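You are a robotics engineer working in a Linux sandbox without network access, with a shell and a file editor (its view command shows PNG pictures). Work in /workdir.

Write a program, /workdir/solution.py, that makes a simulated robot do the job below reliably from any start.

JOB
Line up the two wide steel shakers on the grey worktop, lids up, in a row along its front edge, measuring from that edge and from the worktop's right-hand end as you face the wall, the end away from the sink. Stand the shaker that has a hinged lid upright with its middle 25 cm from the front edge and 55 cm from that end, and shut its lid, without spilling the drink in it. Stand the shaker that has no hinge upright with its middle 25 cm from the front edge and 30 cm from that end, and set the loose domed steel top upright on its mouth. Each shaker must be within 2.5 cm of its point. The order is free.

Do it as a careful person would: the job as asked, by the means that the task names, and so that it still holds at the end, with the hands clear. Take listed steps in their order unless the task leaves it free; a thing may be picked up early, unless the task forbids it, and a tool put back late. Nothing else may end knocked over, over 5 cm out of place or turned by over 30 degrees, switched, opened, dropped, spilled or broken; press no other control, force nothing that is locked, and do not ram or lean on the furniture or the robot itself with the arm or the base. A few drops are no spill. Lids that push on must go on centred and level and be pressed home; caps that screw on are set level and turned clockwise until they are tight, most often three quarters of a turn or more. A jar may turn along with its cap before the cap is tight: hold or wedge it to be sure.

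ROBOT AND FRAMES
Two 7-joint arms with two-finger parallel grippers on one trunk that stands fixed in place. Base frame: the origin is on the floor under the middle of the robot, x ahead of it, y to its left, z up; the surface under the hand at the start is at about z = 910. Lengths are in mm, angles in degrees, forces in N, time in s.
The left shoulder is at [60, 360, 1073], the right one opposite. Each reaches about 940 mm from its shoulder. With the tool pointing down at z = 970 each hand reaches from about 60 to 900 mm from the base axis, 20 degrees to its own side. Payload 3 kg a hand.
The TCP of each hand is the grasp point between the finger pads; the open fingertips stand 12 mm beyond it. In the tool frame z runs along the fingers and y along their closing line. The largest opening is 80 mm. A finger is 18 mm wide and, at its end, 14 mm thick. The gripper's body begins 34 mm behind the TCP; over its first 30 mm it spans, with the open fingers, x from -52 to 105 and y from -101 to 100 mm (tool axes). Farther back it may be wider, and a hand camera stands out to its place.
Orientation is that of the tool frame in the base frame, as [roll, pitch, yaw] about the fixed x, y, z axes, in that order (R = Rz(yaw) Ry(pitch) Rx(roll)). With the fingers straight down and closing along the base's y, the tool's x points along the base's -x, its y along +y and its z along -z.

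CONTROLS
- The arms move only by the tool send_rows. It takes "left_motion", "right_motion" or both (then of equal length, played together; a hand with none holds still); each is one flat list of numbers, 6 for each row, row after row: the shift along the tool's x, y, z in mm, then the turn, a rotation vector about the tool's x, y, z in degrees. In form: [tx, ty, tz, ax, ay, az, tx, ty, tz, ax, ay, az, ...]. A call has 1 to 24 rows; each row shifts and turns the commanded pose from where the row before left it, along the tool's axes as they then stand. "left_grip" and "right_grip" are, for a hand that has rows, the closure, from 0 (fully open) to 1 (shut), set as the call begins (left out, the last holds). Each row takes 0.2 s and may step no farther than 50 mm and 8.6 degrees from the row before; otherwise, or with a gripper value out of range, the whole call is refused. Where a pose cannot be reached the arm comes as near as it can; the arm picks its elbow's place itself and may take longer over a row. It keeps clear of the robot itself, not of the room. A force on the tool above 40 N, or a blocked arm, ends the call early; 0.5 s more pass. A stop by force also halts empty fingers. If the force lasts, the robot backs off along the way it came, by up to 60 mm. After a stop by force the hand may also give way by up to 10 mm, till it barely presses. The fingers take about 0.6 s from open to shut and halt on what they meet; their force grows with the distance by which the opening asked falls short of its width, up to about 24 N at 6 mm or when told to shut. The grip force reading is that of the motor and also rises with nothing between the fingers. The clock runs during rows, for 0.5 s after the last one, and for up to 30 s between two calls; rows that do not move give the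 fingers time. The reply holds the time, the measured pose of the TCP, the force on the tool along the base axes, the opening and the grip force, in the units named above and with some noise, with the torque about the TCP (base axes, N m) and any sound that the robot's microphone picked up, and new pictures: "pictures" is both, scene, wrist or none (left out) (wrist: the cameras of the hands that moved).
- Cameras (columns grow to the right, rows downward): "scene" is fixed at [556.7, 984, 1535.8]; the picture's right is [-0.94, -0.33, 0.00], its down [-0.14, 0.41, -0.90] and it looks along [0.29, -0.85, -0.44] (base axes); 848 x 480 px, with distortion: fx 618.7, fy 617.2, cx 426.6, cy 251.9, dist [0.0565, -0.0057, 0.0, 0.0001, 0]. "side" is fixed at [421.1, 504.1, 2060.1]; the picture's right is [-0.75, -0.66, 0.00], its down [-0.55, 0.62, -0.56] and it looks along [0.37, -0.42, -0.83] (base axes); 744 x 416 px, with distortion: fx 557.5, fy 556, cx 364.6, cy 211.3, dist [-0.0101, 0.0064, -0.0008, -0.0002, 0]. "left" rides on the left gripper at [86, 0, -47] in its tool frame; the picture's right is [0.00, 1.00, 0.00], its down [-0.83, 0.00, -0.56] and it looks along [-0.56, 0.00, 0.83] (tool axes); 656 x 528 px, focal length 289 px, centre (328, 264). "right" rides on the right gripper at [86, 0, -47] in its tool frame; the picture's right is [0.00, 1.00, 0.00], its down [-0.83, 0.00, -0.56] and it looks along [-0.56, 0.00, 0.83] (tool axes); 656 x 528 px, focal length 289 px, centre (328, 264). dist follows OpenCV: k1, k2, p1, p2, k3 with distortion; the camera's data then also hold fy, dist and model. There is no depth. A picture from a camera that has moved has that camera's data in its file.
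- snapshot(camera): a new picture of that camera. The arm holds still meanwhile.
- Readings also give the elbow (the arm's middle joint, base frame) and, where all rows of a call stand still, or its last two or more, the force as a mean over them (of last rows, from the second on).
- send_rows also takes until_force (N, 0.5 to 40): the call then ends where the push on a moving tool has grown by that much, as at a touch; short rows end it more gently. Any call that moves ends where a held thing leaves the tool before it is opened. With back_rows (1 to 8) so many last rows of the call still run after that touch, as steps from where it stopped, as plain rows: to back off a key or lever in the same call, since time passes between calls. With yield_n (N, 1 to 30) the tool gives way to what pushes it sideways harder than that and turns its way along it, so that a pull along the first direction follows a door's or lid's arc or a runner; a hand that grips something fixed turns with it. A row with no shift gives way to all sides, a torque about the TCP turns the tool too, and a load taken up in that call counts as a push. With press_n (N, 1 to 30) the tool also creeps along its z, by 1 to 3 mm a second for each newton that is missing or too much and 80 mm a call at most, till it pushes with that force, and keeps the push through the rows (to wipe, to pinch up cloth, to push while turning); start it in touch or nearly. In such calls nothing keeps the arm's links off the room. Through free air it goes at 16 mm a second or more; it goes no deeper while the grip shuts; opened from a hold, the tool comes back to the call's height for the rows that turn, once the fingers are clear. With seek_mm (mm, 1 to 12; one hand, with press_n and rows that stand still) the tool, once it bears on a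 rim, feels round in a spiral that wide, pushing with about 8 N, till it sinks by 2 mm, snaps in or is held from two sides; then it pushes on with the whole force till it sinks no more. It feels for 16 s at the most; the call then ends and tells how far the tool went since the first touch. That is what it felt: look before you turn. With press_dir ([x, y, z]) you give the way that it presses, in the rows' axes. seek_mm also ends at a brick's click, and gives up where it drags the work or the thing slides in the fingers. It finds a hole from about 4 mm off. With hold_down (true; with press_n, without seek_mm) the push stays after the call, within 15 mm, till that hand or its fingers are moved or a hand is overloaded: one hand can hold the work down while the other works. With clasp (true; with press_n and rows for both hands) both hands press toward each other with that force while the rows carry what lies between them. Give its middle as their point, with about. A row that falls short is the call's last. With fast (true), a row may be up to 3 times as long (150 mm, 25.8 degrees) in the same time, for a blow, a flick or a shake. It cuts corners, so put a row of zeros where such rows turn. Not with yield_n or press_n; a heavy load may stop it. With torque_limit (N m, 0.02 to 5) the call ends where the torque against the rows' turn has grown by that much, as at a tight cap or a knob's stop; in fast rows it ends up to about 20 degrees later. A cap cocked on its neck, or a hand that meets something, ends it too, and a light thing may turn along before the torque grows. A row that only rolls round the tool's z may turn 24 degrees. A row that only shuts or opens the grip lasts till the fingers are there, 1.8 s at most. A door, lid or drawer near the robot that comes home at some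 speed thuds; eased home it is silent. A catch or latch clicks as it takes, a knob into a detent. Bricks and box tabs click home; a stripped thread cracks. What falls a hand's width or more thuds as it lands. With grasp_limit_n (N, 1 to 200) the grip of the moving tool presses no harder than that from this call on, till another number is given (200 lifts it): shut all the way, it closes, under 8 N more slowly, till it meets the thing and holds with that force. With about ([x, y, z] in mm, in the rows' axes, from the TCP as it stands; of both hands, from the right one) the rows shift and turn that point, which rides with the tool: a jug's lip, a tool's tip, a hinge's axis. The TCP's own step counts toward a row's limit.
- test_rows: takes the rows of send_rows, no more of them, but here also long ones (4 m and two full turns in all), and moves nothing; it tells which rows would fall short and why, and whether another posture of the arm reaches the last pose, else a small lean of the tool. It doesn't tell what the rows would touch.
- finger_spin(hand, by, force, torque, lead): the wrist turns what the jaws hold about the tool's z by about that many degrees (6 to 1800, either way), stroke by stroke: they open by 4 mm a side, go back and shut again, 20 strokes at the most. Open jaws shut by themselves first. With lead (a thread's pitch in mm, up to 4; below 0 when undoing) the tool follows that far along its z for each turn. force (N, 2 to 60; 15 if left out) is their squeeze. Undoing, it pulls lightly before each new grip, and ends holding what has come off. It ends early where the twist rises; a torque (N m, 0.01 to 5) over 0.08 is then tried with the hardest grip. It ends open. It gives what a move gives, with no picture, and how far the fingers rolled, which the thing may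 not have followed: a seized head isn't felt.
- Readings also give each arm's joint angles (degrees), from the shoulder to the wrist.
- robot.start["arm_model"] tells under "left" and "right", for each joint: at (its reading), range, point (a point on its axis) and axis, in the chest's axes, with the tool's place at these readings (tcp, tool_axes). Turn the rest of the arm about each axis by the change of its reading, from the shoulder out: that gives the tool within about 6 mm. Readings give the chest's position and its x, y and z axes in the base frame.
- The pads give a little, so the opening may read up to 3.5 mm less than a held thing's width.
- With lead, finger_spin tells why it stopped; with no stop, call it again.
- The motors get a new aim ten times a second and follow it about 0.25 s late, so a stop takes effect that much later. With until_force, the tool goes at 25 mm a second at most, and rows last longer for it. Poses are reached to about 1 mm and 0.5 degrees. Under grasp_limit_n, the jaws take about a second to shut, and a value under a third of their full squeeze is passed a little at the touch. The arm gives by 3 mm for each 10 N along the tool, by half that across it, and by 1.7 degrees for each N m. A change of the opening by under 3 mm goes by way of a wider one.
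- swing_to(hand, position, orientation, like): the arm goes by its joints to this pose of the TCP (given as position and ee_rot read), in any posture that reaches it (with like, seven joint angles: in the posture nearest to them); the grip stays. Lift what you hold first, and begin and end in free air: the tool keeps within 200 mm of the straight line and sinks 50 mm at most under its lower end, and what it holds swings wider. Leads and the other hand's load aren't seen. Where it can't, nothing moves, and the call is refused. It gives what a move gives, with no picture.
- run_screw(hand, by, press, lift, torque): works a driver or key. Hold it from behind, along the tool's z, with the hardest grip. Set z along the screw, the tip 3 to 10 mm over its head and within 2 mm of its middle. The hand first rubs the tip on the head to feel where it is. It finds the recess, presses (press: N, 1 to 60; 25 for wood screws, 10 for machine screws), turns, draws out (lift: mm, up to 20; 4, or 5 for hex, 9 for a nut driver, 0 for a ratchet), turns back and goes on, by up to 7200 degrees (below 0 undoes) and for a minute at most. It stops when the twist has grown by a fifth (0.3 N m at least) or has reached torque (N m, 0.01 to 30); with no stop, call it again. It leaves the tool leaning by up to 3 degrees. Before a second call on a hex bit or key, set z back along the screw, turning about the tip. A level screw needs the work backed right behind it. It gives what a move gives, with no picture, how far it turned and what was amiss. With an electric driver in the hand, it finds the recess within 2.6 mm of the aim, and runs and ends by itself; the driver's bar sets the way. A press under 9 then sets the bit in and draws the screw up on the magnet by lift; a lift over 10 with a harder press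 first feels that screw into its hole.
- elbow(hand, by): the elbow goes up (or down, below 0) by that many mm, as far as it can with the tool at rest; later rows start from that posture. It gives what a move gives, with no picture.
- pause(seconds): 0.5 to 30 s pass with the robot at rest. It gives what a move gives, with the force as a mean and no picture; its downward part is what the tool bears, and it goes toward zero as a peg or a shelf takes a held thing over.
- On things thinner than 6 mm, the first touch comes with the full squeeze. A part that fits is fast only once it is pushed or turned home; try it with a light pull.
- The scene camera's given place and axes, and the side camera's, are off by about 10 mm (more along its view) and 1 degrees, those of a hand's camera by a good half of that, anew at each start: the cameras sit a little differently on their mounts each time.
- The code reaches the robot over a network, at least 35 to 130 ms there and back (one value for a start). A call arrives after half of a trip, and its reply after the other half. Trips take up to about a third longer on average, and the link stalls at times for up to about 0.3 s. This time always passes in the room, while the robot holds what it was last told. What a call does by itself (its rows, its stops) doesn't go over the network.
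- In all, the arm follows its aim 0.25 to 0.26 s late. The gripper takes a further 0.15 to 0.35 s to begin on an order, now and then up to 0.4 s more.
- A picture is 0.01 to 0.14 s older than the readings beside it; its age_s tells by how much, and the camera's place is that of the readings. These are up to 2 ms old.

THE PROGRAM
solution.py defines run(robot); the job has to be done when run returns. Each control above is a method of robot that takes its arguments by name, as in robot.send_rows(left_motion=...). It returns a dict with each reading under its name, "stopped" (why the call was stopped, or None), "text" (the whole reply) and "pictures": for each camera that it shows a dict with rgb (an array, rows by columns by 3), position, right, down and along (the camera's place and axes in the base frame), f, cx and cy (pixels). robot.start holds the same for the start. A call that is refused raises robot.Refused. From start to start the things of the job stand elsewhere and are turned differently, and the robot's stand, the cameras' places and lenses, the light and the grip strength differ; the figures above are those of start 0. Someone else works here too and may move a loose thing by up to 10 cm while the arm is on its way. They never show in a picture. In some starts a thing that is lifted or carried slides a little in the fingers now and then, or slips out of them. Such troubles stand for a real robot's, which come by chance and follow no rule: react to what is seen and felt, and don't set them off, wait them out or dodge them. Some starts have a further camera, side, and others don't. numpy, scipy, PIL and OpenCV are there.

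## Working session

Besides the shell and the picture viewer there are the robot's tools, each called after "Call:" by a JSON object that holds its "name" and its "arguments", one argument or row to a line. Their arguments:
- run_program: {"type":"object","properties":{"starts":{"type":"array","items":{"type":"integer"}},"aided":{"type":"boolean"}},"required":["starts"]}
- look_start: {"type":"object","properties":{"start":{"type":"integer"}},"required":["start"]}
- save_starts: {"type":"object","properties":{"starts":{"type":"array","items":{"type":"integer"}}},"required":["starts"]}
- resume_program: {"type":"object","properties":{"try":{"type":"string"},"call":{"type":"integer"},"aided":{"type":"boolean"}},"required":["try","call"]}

Start 0 reads:
t: 0.0
left_position: [436.8, 211.5, 1359.7]
left_ee_rot: [-180.0, 0.0, 180.0]
left_wrist_force: [0.3, -0.1, -0.5]
left_ft_torque: [-0.03, -0.04, 0.03]
left_gripper_width: 79.9
left_gripper_force: 0.0
left_joint angles: [13.9, -21.4, 5.5, 97.8, 2.1, 103.4, 19.5]
left_elbow: [21.1, 362.8, 1397.3]
right_position: [566.1, -272.1, 1313.1]
right_ee_rot: [-180.0, 0.0, 180.0]
right_wrist_force: [0.7, 0.2, 0.5]
right_ft_torque: [0.0, -0.01, 0.01]
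right_gripper_width: 80.0
right_gripper_force: 0.1
right_joint angles: [5.6, -5.3, 4.0, 88.8, 0.4, 96.4, 9.6]
right_elbow: [111.7, -346.7, 1394.9]
chest position: [-0.1, 0.0, 1073.0]
chest axes: [[1.0, 0.0, 0.0], [0.0, 1.0, 0.0], [0.0, 0.0, 1.0]]
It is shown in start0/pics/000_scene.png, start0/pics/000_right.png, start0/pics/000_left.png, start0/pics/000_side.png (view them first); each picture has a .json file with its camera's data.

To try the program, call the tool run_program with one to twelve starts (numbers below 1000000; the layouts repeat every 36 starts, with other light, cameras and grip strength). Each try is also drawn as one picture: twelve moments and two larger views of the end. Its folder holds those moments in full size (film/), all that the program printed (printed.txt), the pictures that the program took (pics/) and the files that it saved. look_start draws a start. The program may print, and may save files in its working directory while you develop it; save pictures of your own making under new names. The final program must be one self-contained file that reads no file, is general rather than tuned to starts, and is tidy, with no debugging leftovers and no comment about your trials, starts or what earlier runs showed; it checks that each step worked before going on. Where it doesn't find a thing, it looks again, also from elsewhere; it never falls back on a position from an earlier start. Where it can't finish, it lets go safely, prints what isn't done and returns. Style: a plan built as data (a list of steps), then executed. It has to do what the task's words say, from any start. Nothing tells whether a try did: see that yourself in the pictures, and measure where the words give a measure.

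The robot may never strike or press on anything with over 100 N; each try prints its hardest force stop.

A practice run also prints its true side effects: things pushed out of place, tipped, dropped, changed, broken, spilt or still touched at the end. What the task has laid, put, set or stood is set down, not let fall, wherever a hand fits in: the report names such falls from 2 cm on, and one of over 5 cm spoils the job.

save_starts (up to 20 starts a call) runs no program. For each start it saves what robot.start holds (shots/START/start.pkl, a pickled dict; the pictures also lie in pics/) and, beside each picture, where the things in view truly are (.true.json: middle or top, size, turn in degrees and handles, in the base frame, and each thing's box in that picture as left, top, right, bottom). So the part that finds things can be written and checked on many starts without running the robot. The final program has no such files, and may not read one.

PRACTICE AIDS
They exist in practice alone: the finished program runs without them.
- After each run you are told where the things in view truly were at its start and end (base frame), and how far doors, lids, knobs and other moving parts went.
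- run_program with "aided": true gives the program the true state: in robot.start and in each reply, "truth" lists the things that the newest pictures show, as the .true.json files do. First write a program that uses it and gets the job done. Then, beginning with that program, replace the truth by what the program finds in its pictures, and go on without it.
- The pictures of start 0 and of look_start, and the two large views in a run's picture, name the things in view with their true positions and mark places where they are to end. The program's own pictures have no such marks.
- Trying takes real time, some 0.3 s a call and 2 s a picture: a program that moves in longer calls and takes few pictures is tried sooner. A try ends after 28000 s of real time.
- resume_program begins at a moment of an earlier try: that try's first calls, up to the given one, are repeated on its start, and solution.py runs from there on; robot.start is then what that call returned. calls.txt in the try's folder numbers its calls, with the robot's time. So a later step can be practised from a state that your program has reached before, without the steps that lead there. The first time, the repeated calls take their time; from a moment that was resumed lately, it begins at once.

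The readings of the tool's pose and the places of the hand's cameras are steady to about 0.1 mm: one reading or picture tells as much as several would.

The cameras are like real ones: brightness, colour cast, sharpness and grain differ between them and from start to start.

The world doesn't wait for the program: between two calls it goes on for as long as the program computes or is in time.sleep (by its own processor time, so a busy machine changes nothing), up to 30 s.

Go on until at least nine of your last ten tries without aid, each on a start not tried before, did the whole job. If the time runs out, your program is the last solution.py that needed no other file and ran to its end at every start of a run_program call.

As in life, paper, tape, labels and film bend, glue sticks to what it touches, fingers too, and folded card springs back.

```bash
cd /workdir; ls -laR . | head -50; for f in start0/pics/*.json; do echo $f; cat $f; echo; done; nproc; free -g; python3 -c "import cv2, scipy, numpy, sys; print(cv2.__version__, scipy.__version__, numpy.__version__, sys.version)"
```

```text
.:
total 16
drwxr-xr-x  4 agent agent 4096 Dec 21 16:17 .
drwxr-xr-x 22 root  root  4096 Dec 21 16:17 ..
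drwxr-xr-x  2 agent agent 4096 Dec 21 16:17 pics
drwxr-xr-x  3 agent agent 4096 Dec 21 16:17 start0

./pics:
total 8
drwxr-xr-x 2 agent agent 4096 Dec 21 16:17 .
drwxr-xr-x 4 agent agent 4096 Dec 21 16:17 ..

./start0:
total 12
drwxr-xr-x 3 agent agent 4096 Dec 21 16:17 .
drwxr-xr-x 4 agent agent 4096 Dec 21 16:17 ..
drwxr-xr-x 2 agent agent 4096 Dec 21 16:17 pics

./start0/pics:
total 1652
drwxr-xr-x 2 agent agent   4096 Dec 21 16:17 .
drwxr-xr-x 3 agent agent   4096 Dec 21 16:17 ..
-rw-r--r-- 1 agent agent    192 Jan  1  1970 000_left.json
-rw-r--r-- 1 agent agent 389053 Jan  1  1970 000_left.png
-rw-r--r-- 1 agent agent    196 Jan  1  1970 000_right.json
-rw-r--r-- 1 agent agent 398320 Jan  1  1970 000_right.png
-rw-r--r-- 1 agent agent    272 Jan  1  1970 000_scene.json
-rw-r--r-- 1 agent agent 453083 Jan  1  1970 000_scene.png
-rw-r--r-- 1 agent agent    273 Jan  1  1970 000_side.json
-rw-r--r-- 1 agent agent 420581 Jan  1  1970 000_side.png
start0/pics/000_left.json
{"position": [351.2, 212.0, 1407.1], "right": [0.0007, 1.0, -0.0003], "down": [0.8265, -0.0003, 0.563], "along": [0.563, -0.0005, -0.8265], "f": 288.6, "cx": 328.0, "cy": 264.0, "age_s": 0.03}
start0/pics/000_right.json
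{"position": [480.3, -271.3, 1360.4], "right": [0.0007, 1.0, -0.0004], "down": [0.8266, -0.0004, 0.5628], "along": [0.5628, -0.0006, -0.8266], "f": 288.6, "cx": 328.0, "cy": 264.0, "age_s": 0.017}
start0/pics/000_scene.json
{"position": [556.7, 984.0, 1535.8], "right": [-0.9448, -0.3277, 0.0], "down": [-0.1434, 0.4135, -0.8991], "along": [0.2946, -0.8495, -0.4377], "f": 618.7, "cx": 426.6, "cy": 251.9, "fy": 617.2, "dist": [0.0565, -0.0057, 0.0, 0.0001, 0], "model": "radial", "age_s": 0.054}
start0/pics/000_side.json
{"position": [421.1, 504.1, 2060.1], "right": [-0.7484, -0.6633, 0.0], "down": [-0.5505, 0.6211, -0.5578], "along": [0.37, -0.4174, -0.83], "f": 557.5, "cx": 364.6, "cy": 211.3, "fy": 556.0, "dist": [-0.0101, 0.0064, -0.0008, -0.0002, 0], "model": "radial", "age_s": 0.097}
2
               total        used        free      shared  buff/cache   available
Mem:               3           0           3           0           0           3
Swap:              0           0           0
4.12.0 1.16.1 2.3.5 3.13.15 (main, Aug  5 2026, 12:25:43) [GCC 15.3.0]
```

View /workdir/start0/pics/000_scene.png

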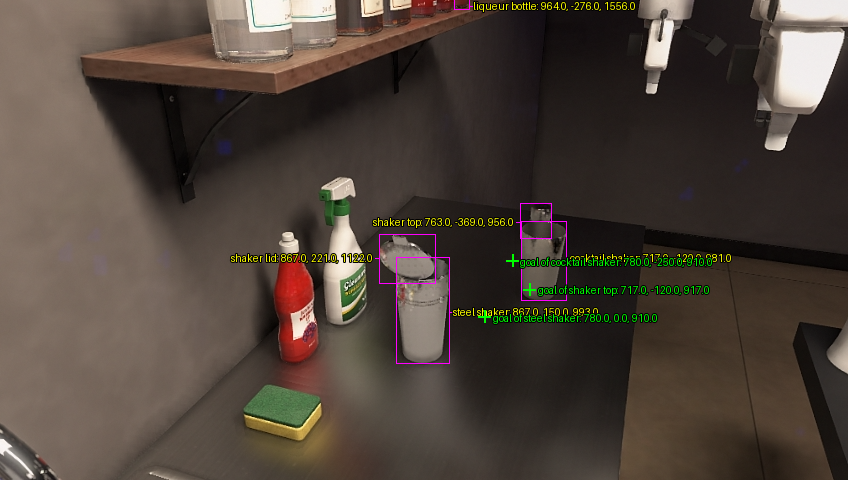

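View /workdir/start0/pics/000_right.png

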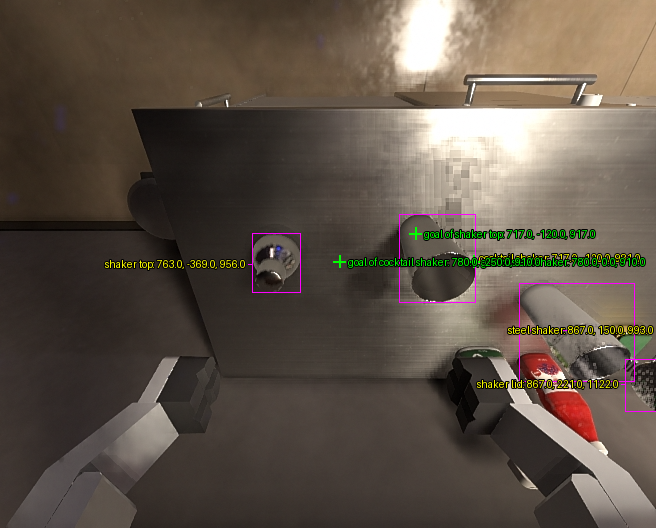

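View /workdir/start0/pics/000_left.png

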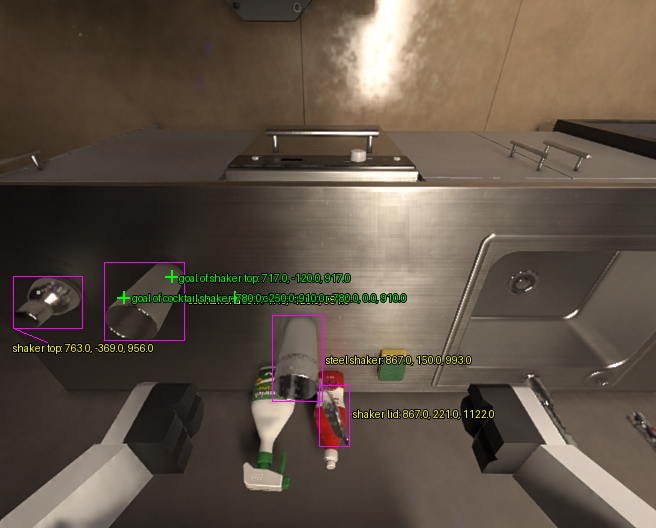

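View /workdir/start0/pics/000_side.png

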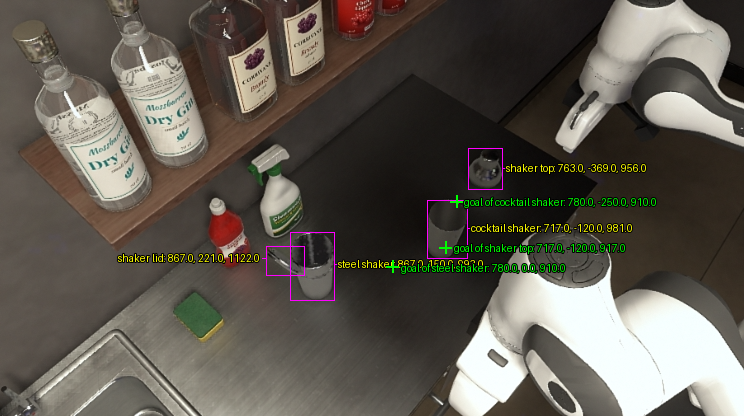

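Call:
{"name": "save_starts", "arguments": {
  "starts": [0,1,2,3,4,5,6,7,8,9,10,11,12,13,14,15,16,17,18,19]
}}

```text
shots/0: start.pkl, pics/000_scene.true.json, pics/000_right.true.json, pics/000_left.true.json, pics/000_side.true.json
shots/1: start.pkl, pics/000_scene.true.json, pics/000_right.true.json, pics/000_left.true.json, pics/000_side.true.json
shots/2: start.pkl, pics/000_scene.true.json, pics/000_right.true.json, pics/000_left.true.json, pics/000_side.true.json
shots/3: start.pkl, pics/000_scene.true.json, pics/000_right.true.json, pics/000_left.true.json, pics/000_side.true.json
shots/4: start.pkl, pics/000_scene.true.json, pics/000_right.true.json, pics/000_left.true.json, pics/000_side.true.json
shots/5: start.pkl, pics/000_scene.true.json, pics/000_right.true.json, pics/000_left.true.json, pics/000_side.true.json
shots/6: start.pkl, pics/000_scene.true.json, pics/000_right.true.json, pics/000_left.true.json, pics/000_side.true.json
shots/7: start.pkl, pics/000_scene.true.json, pics/000_right.true.json, pics/000_left.true.json, pics/000_side.true.json
shots/8: start.pkl, pics/000_scene.true.json, pics/000_right.true.json, pics/000_left.true.json, pics/000_side.true.json
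shots/9: start.pkl, pics/000_scene.true.json, pics/000_right.true.json, pics/000_left.true.json, pics/000_side.true.json
shots/10: start.pkl, pics/000_scene.true.json, pics/000_right.true.json, pics/000_left.true.json, pics/000_side.true.json
shots/11: start.pkl, pics/000_scene.true.json, pics/000_right.true.json, pics/000_left.true.json, pics/000_side.true.json
shots/12: start.pkl, pics/000_scene.true.json, pics/000_right.true.json, pics/000_left.true.json, pics/000_side.true.json
shots/13: start.pkl, pics/000_scene.true.json, pics/000_right.true.json, pics/000_left.true.json, pics/000_side.true.json
shots/14: start.pkl, pics/000_scene.true.json, pics/000_right.true.json, pics/000_left.true.json, pics/000_side.true.json
shots/15: start.pkl, pics/000_scene.true.json, pics/000_right.true.json, pics/000_left.true.json, pics/000_side.true.json
shots/16: start.pkl, pics/000_scene.true.json, pics/000_right.true.json, pics/000_left.true.json, pics/000_side.true.json
shots/17: start.pkl, pics/000_scene.true.json, pics/000_right.true.json, pics/000_left.true.json, pics/000_side.true.json
shots/18: start.pkl, pics/000_scene.true.json, pics/000_right.true.json, pics/000_left.true.json, pics/000_side.true.json
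shots/19: start.pkl, pics/000_scene.true.json, pics/000_right.true.json, pics/000_left.true.json, pics/000_side.true.json
```

```bash
cd /workdir; ls shots/0 shots/0/pics; for f in shots/0/pics/*.true.json; do echo $f; cat $f; echo; done; python3 -c "
import pickle
s=pickle.load(open('shots/0/start.pkl','rb'))
for k,v in s.items():
    if k=='pictures':
        for c,p in v.items(): print(c,{a:(b if a!='rgb' else b.shape) for a,b in p.items()})
    else: print(k,repr(v))
"
```

```text
shots/0:
pics
start.pkl

shots/0/pics:
000_left.json
000_left.png
000_left.true.json
000_right.json
000_right.png
000_right.true.json
000_scene.json
000_scene.png
000_scene.true.json
000_side.json
000_side.png
000_side.true.json
shots/0/pics/000_left.true.json
{"time_s": 0.0, "things": [{"name": "steel shaker", "centre": [867.0, 150.0, 993.0], "size": [86.0, 84.0, 165.0], "yaw": 0.0, "tilt": 0, "foot_top_z": [910.0, 1075.0], "box": [272, 315, 322, 401]}, {"name": "right back bar worktop", "top": [838.0, -33.0, 910.0], "size": [1027.0, 596.0], "yaw": -90.0}, {"name": "shaker lid", "centre": [867.0, 221.0, 1122.0], "handles": [[867.0, 242.0, 1168.0]], "moves": "turns", "axis": [-1.0, 0.0, 0.0], "pivot": [867.0, 198.0, 1078.0], "now": 115.2, "shut_open": [0.0, 120.0], "box": [319, 385, 349, 446]}, {"name": "cocktail shaker", "centre": [717.0, -120.0, 981.0], "size": [84.0, 82.0, 142.0], "yaw": 0.0, "tilt": 0, "foot_top_z": [910.0, 1052.0], "box": [104, 262, 184, 340]}, {"name": "shaker top", "centre": [763.0, -369.0, 956.0], "size": [86.0, 84.0, 93.0], "yaw": 17.0, "tilt": 0, "foot_top_z": [910.0, 1003.0], "handles": [[763.0, -369.0, 987.0]], "box": [13, 276, 82, 328]}, {"name": "liqueur bottle", "centre": [964.0, -276.0, 1556.0], "size": [72.0, 72.0, 253.0], "yaw": -101.0, "tilt": 0, "foot_top_z":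 [1430.0, 1683.0]}]}
shots/0/pics/000_right.true.json
{"time_s": 0.0, "things": [{"name": "steel shaker", "centre": [867.0, 150.0, 993.0], "size": [86.0, 84.0, 165.0], "yaw": 0.0, "tilt": 0, "foot_top_z": [910.0, 1075.0], "box": [519, 283, 634, 381]}, {"name": "right back bar worktop", "top": [838.0, -33.0, 910.0], "size": [1027.0, 596.0], "yaw": -90.0}, {"name": "shaker lid", "centre": [867.0, 221.0, 1122.0], "handles": [[867.0, 242.0, 1168.0]], "moves": "turns", "axis": [-1.0, 0.0, 0.0], "pivot": [867.0, 198.0, 1078.0], "now": 115.2, "shut_open": [0.0, 120.0], "box": [625, 359, 656, 411]}, {"name": "cocktail shaker", "centre": [717.0, -120.0, 981.0], "size": [84.0, 82.0, 142.0], "yaw": 0.0, "tilt": 0, "foot_top_z": [910.0, 1052.0], "box": [399, 214, 475, 302]}, {"name": "shaker top", "centre": [763.0, -369.0, 956.0], "size": [86.0, 84.0, 93.0], "yaw": 17.0, "tilt": 0, "foot_top_z": [910.0, 1003.0], "handles": [[763.0, -369.0, 987.0]], "box": [252, 233, 300, 292]}, {"name": "liqueur bottle", "centre": [964.0, -276.0, 1556.0], "size": [72.0, 72.0, 253.0], "yaw": -101.0, "tilt": 0, "foot_top_z": [1430.0, 1683.0]}]}
shots/0/pics/000_scene.true.json
{"time_s": 0.0, "things": [{"name": "steel shaker", "centre": [867.0, 150.0, 993.0], "size": [86.0, 84.0, 165.0], "yaw": 0.0, "tilt": 0, "foot_top_z": [910.0, 1075.0], "box": [396, 257, 449, 363]}, {"name": "right back bar worktop", "top": [838.0, -33.0, 910.0], "size": [1027.0, 596.0], "yaw": -90.0}, {"name": "shaker lid", "centre": [867.0, 221.0, 1122.0], "handles": [[867.0, 242.0, 1168.0]], "moves": "turns", "axis": [-1.0, 0.0, 0.0], "pivot": [867.0, 198.0, 1078.0], "now": 115.2, "shut_open": [0.0, 120.0], "box": [379, 234, 435, 283]}, {"name": "cocktail shaker", "centre": [717.0, -120.0, 981.0], "size": [84.0, 82.0, 142.0],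 "yaw": 0.0, "tilt": 0, "foot_top_z": [910.0, 1052.0], "box": [521, 221, 566, 300]}, {"name": "shaker top", "centre": [763.0, -369.0, 956.0], "size": [86.0, 84.0, 93.0], "yaw": 17.0, "tilt": 0, "foot_top_z": [910.0, 1003.0], "handles": [[763.0, -369.0, 987.0]], "box": [520, 203, 551, 238]}, {"name": "liqueur bottle", "centre": [964.0, -276.0, 1556.0], "size": [72.0, 72.0, 253.0], "yaw": -101.0, "tilt": 0, "foot_top_z": [1430.0, 1683.0], "box": [454, -1, 469, 9]}]}
shots/0/pics/000_side.true.json
{"time_s": 0.0, "things": [{"name": "steel shaker", "centre": [867.0, 150.0, 993.0], "size": [86.0, 84.0, 165.0], "yaw": 0.0, "tilt": 0, "foot_top_z": [910.0, 1075.0], "box": [290, 232, 334, 300]}, {"name": "right back bar worktop", "top": [838.0, -33.0, 910.0], "size": [1027.0, 596.0], "yaw": -90.0}, {"name": "shaker lid", "centre": [867.0, 221.0, 1122.0], "handles": [[867.0, 242.0, 1168.0]], "moves": "turns", "axis": [-1.0, 0.0, 0.0], "pivot": [867.0, 198.0, 1078.0], "now": 115.2, "shut_open": [0.0, 120.0], "box": [266, 246, 304, 275]}, {"name": "cocktail shaker", "centre": [717.0, -120.0, 981.0], "size": [84.0, 82.0, 142.0], "yaw": 0.0, "tilt": 0, "foot_top_z": [910.0, 1052.0], "box": [427, 200, 467, 258]}, {"name": "shaker top", "centre": [763.0, -369.0, 956.0], "size": [86.0, 84.0, 93.0], "yaw": 17.0, "tilt": 0, "foot_top_z": [910.0, 1003.0], "handles": [[763.0, -369.0, 987.0]], "box": [468, 148, 502, 189]}, {"name": "liqueur bottle", "centre": [964.0, -276.0, 1556.0], "size": [72.0, 72.0, 253.0], "yaw": -101.0, "tilt": 0, "foot_top_z": [1430.0, 1683.0]}]}
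stopped None
text 't: 0.0\nleft_position: [436.8, 211.5, 1359.7]\nleft_ee_rot: [-180.0, 0.0, 180.0]\nleft_wrist_force: [0.3, -0.1, -0.5]\nleft_ft_torque: [-0.03, -0.04, 0.03]\nleft_gripper_width: 79.9\nleft_gripper_force: 0.0\nleft_joint angles: [13.9, -21.4, 5.5, 97.8, 2.1, 103.4, 19.5]\nleft_elbow: [21.1, 362.8, 1397.3]\nright_position: [566.1, -272.1, 1313.1]\nright_ee_rot: [-180.0, 0.0, 180.0]\nright_wrist_force: [0.7, 0.2, 0.5]\nright_ft_torque: [0.0, -0.01, 0.01]\nright_gripper_width: 80.0\nright_gripper_force: 0.1\nright_joint angles: [5.6, -5.3, 4.0, 88.8, 0.4, 96.4, 9.6]\nright_elbow: [111.7, -346.7, 1394.9]\nchest position: [-0.1, 0.0, 1073.0]\nchest axes: [[1.0, 0.0, 0.0], [0.0, 1.0, 0.0], [0.0, 0.0, 1.0]]'
t 0.0
left_position [436.8, 211.5, 1359.7]
left_ee_rot [-180.0, 0.0, 180.0]
left_wrist_force [0.3, -0.1, -0.5]
left_ft_torque [-0.03, -0.04, 0.03]
left_gripper_width 79.9
left_gripper_force 0.0
left_joint angles [13.9, -21.4, 5.5, 97.8, 2.1, 103.4, 19.5]
left_elbow [21.1, 362.8, 1397.3]
right_position [566.1, -272.1, 1313.1]
right_ee_rot [-180.0, 0.0, 180.0]
right_wrist_force [0.7, 0.2, 0.5]
right_ft_torque [0.0, -0.01, 0.01]
right_gripper_width 80.0
right_gripper_force 0.1
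right_joint angles [5.6, -5.3, 4.0, 88.8, 0.4, 96.4, 9.6]
right_elbow [111.7, -346.7, 1394.9]
chest position [-0.1, 0.0, 1073.0]
chest axes [[1.0, 0.0, 0.0], [0.0, 1.0, 0.0], [0.0, 0.0, 1.0]]
scene {'position': array([ 556.7,  984. , 1535.8]), 'right': array([-0.9448, -0.3277,  0.    ]), 'down': array([-0.1434,  0.4135, -0.8991]), 'along': array([ 0.2946, -0.8495, -0.4377]), 'f': 618.7, 'cx': 426.6, 'cy': 251.9, 'fy': 617.2, 'dist': array([ 0.0565, -0.0057,  0.    ,  0.0001,  0.    ]), 'model': 'radial', 'age_s': 0.054, 'rgb': (480, 848, 3)}
right {'position': array([ 480.3, -271.3, 1360.4]), 'right': array([ 7.e-04,  1.e+00, -4.e-04]), 'down': array([ 8.266e-01, -4.000e-04,  5.628e-01]), 'along': array([ 5.628e-01, -6.000e-04, -8.266e-01]), 'f': 288.6, 'cx': 328.0, 'cy': 264.0, 'age_s': 0.017, 'rgb': (528, 656, 3)}
left {'position': array([ 351.2,  212. , 1407.1]), 'right': array([ 7.e-04,  1.e+00, -3.e-04]), 'down': array([ 8.265e-01, -3.000e-04,  5.630e-01]), 'along': array([ 5.630e-01, -5.000e-04, -8.265e-01]), 'f': 288.6, 'cx': 328.0, 'cy': 264.0, 'age_s': 0.03, 'rgb': (528, 656, 3)}
side {'position': array([ 421.1,  504.1, 2060.1]), 'right': array([-0.7484, -0.6633,  0.    ]), 'down': array([-0.5505,  0.6211, -0.5578]), 'along': array([ 0.37  , -0.4174, -0.83  ]), 'f': 557.5, 'cx': 364.6, 'cy': 211.3, 'fy': 556.0, 'dist': array([-0.0101,  0.0064, -0.0008, -0.0002,  0.    ]), 'model': 'radial', 'age_s': 0.097, 'rgb': (416, 744, 3)}
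arm_model {'left': {'at': [13.87, -21.35, 5.5, 97.82, 2.05, 103.44, 19.46], 'range': [[-164.0, 164.0], [-99.0, 99.0], [-164.0, 164.0], [6.0, 174.0], [-164.0, 164.0], [-33.0, 179.0], [-209.0, 119.0]], 'point': [[60.0, 360.0, 0.0], [60.0, 360.0, 0.0], [-51.7, 387.6, 294.3], [20.7, 361.6, 324.2], [353.8, 240.7, 493.6], [353.8, 240.7, 493.6], [436.7, 211.4, 386.6]], 'axis': [[0.0, 0.0, -1.0], [0.2396, 0.9709, 0.0], [0.3535, -0.0872, -0.9314], [0.3252, 0.945, 0.0349], [-0.9171, 0.3241, -0.2322], [0.3332, 0.9429, 0.0001], [0.0001, -0.0001, 1.0]], 'slides': [False, False, False, False, False, False, False], 'tcp': [436.7, 211.4, 286.6], 'tool_axes': [[-1.0, 0.0001, 0.0001], [0.0001, 1.0, 0.0001], [-0.0001, 0.0001, -1.0]]}, 'right': {'at': [5.58, -5.26, 4.0, 88.83, 0.37, 96.42, 9.6], 'range': [[-164.0, 164.0], [-99.0, 99.0], [-164.0, 164.0], [6.0, 174.0], [-164.0, 164.0], [-33.0, 179.0], [-209.0, 119.0]], 'point': [[60.0, -360.0, 0.0], [60.0, -360.0, 0.0], [31.2, -362.8, 314.7], [112.2, -349.1, 322.2], [479.3, -286.5, 447.1], [479.3, -286.5, 447.1], [566.0, -271.9, 340.1]], 'axis': [[0.0, 0.0, 1.0], [-0.0972, 0.9953, 0.0], [-0.0912, -0.0089, 0.9958], [-0.166, 0.9861, -0.0064], [0.9798, 0.1657, 0.1118], [-0.1667, 0.986, 0.0], [-0.0001, 0.0, -1.0]], 'slides': [False, False, False, False, False, False, False], 'tcp': [566.0, -271.9, 240.1], 'tool_axes': [[-1.0, 0.0001, 0.0001], [0.0001, 1.0, 0.0], [-0.0001, 0.0, -1.0]]}}
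```

Call:
{"name": "save_starts", "arguments": {
  "starts": [20,21,22,23,24,25,26,27,28,29,30,31,32,33,34,35,36,37,38,39]
}}

```text
shots/20: start.pkl, pics/000_scene.true.json, pics/000_right.true.json, pics/000_left.true.json, pics/000_side.true.json
shots/21: start.pkl, pics/000_scene.true.json, pics/000_right.true.json, pics/000_left.true.json, pics/000_side.true.json
shots/22: start.pkl, pics/000_scene.true.json, pics/000_right.true.json, pics/000_left.true.json, pics/000_side.true.json
shots/23: start.pkl, pics/000_scene.true.json, pics/000_right.true.json, pics/000_left.true.json, pics/000_side.true.json
shots/24: start.pkl, pics/000_scene.true.json, pics/000_right.true.json, pics/000_left.true.json, pics/000_side.true.json
shots/25: start.pkl, pics/000_scene.true.json, pics/000_right.true.json, pics/000_left.true.json, pics/000_side.true.json
shots/26: start.pkl, pics/000_scene.true.json, pics/000_right.true.json, pics/000_left.true.json, pics/000_side.true.json
shots/27: start.pkl, pics/000_scene.true.json, pics/000_right.true.json, pics/000_left.true.json, pics/000_side.true.json
shots/28: start.pkl, pics/000_scene.true.json, pics/000_right.true.json, pics/000_left.true.json, pics/000_side.true.json
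shots/29: start.pkl, pics/000_scene.true.json, pics/000_right.true.json, pics/000_left.true.json, pics/000_side.true.json
shots/30: start.pkl, pics/000_scene.true.json, pics/000_right.true.json, pics/000_left.true.json, pics/000_side.true.json
shots/31: start.pkl, pics/000_scene.true.json, pics/000_right.true.json, pics/000_left.true.json, pics/000_side.true.json
shots/32: start.pkl, pics/000_scene.true.json, pics/000_right.true.json, pics/000_left.true.json, pics/000_side.true.json
shots/33: start.pkl, pics/000_scene.true.json, pics/000_right.true.json, pics/000_left.true.json, pics/000_side.true.json
shots/34: start.pkl, pics/000_scene.true.json, pics/000_right.true.json, pics/000_left.true.json, pics/000_side.true.json
shots/35: start.pkl, pics/000_scene.true.json, pics/000_right.true.json, pics/000_left.true.json, pics/000_side.true.json
shots/36: start.pkl, pics/000_scene.true.json, pics/000_right.true.json, pics/000_left.true.json, pics/000_side.true.json
shots/37: start.pkl, pics/000_scene.true.json, pics/000_right.true.json, pics/000_left.true.json, pics/000_side.true.json
shots/38: start.pkl, pics/000_scene.true.json, pics/000_right.true.json, pics/000_left.true.json, pics/000_side.true.json
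shots/39: start.pkl, pics/000_scene.true.json, pics/000_right.true.json, pics/000_left.true.json, pics/000_side.true.json
```

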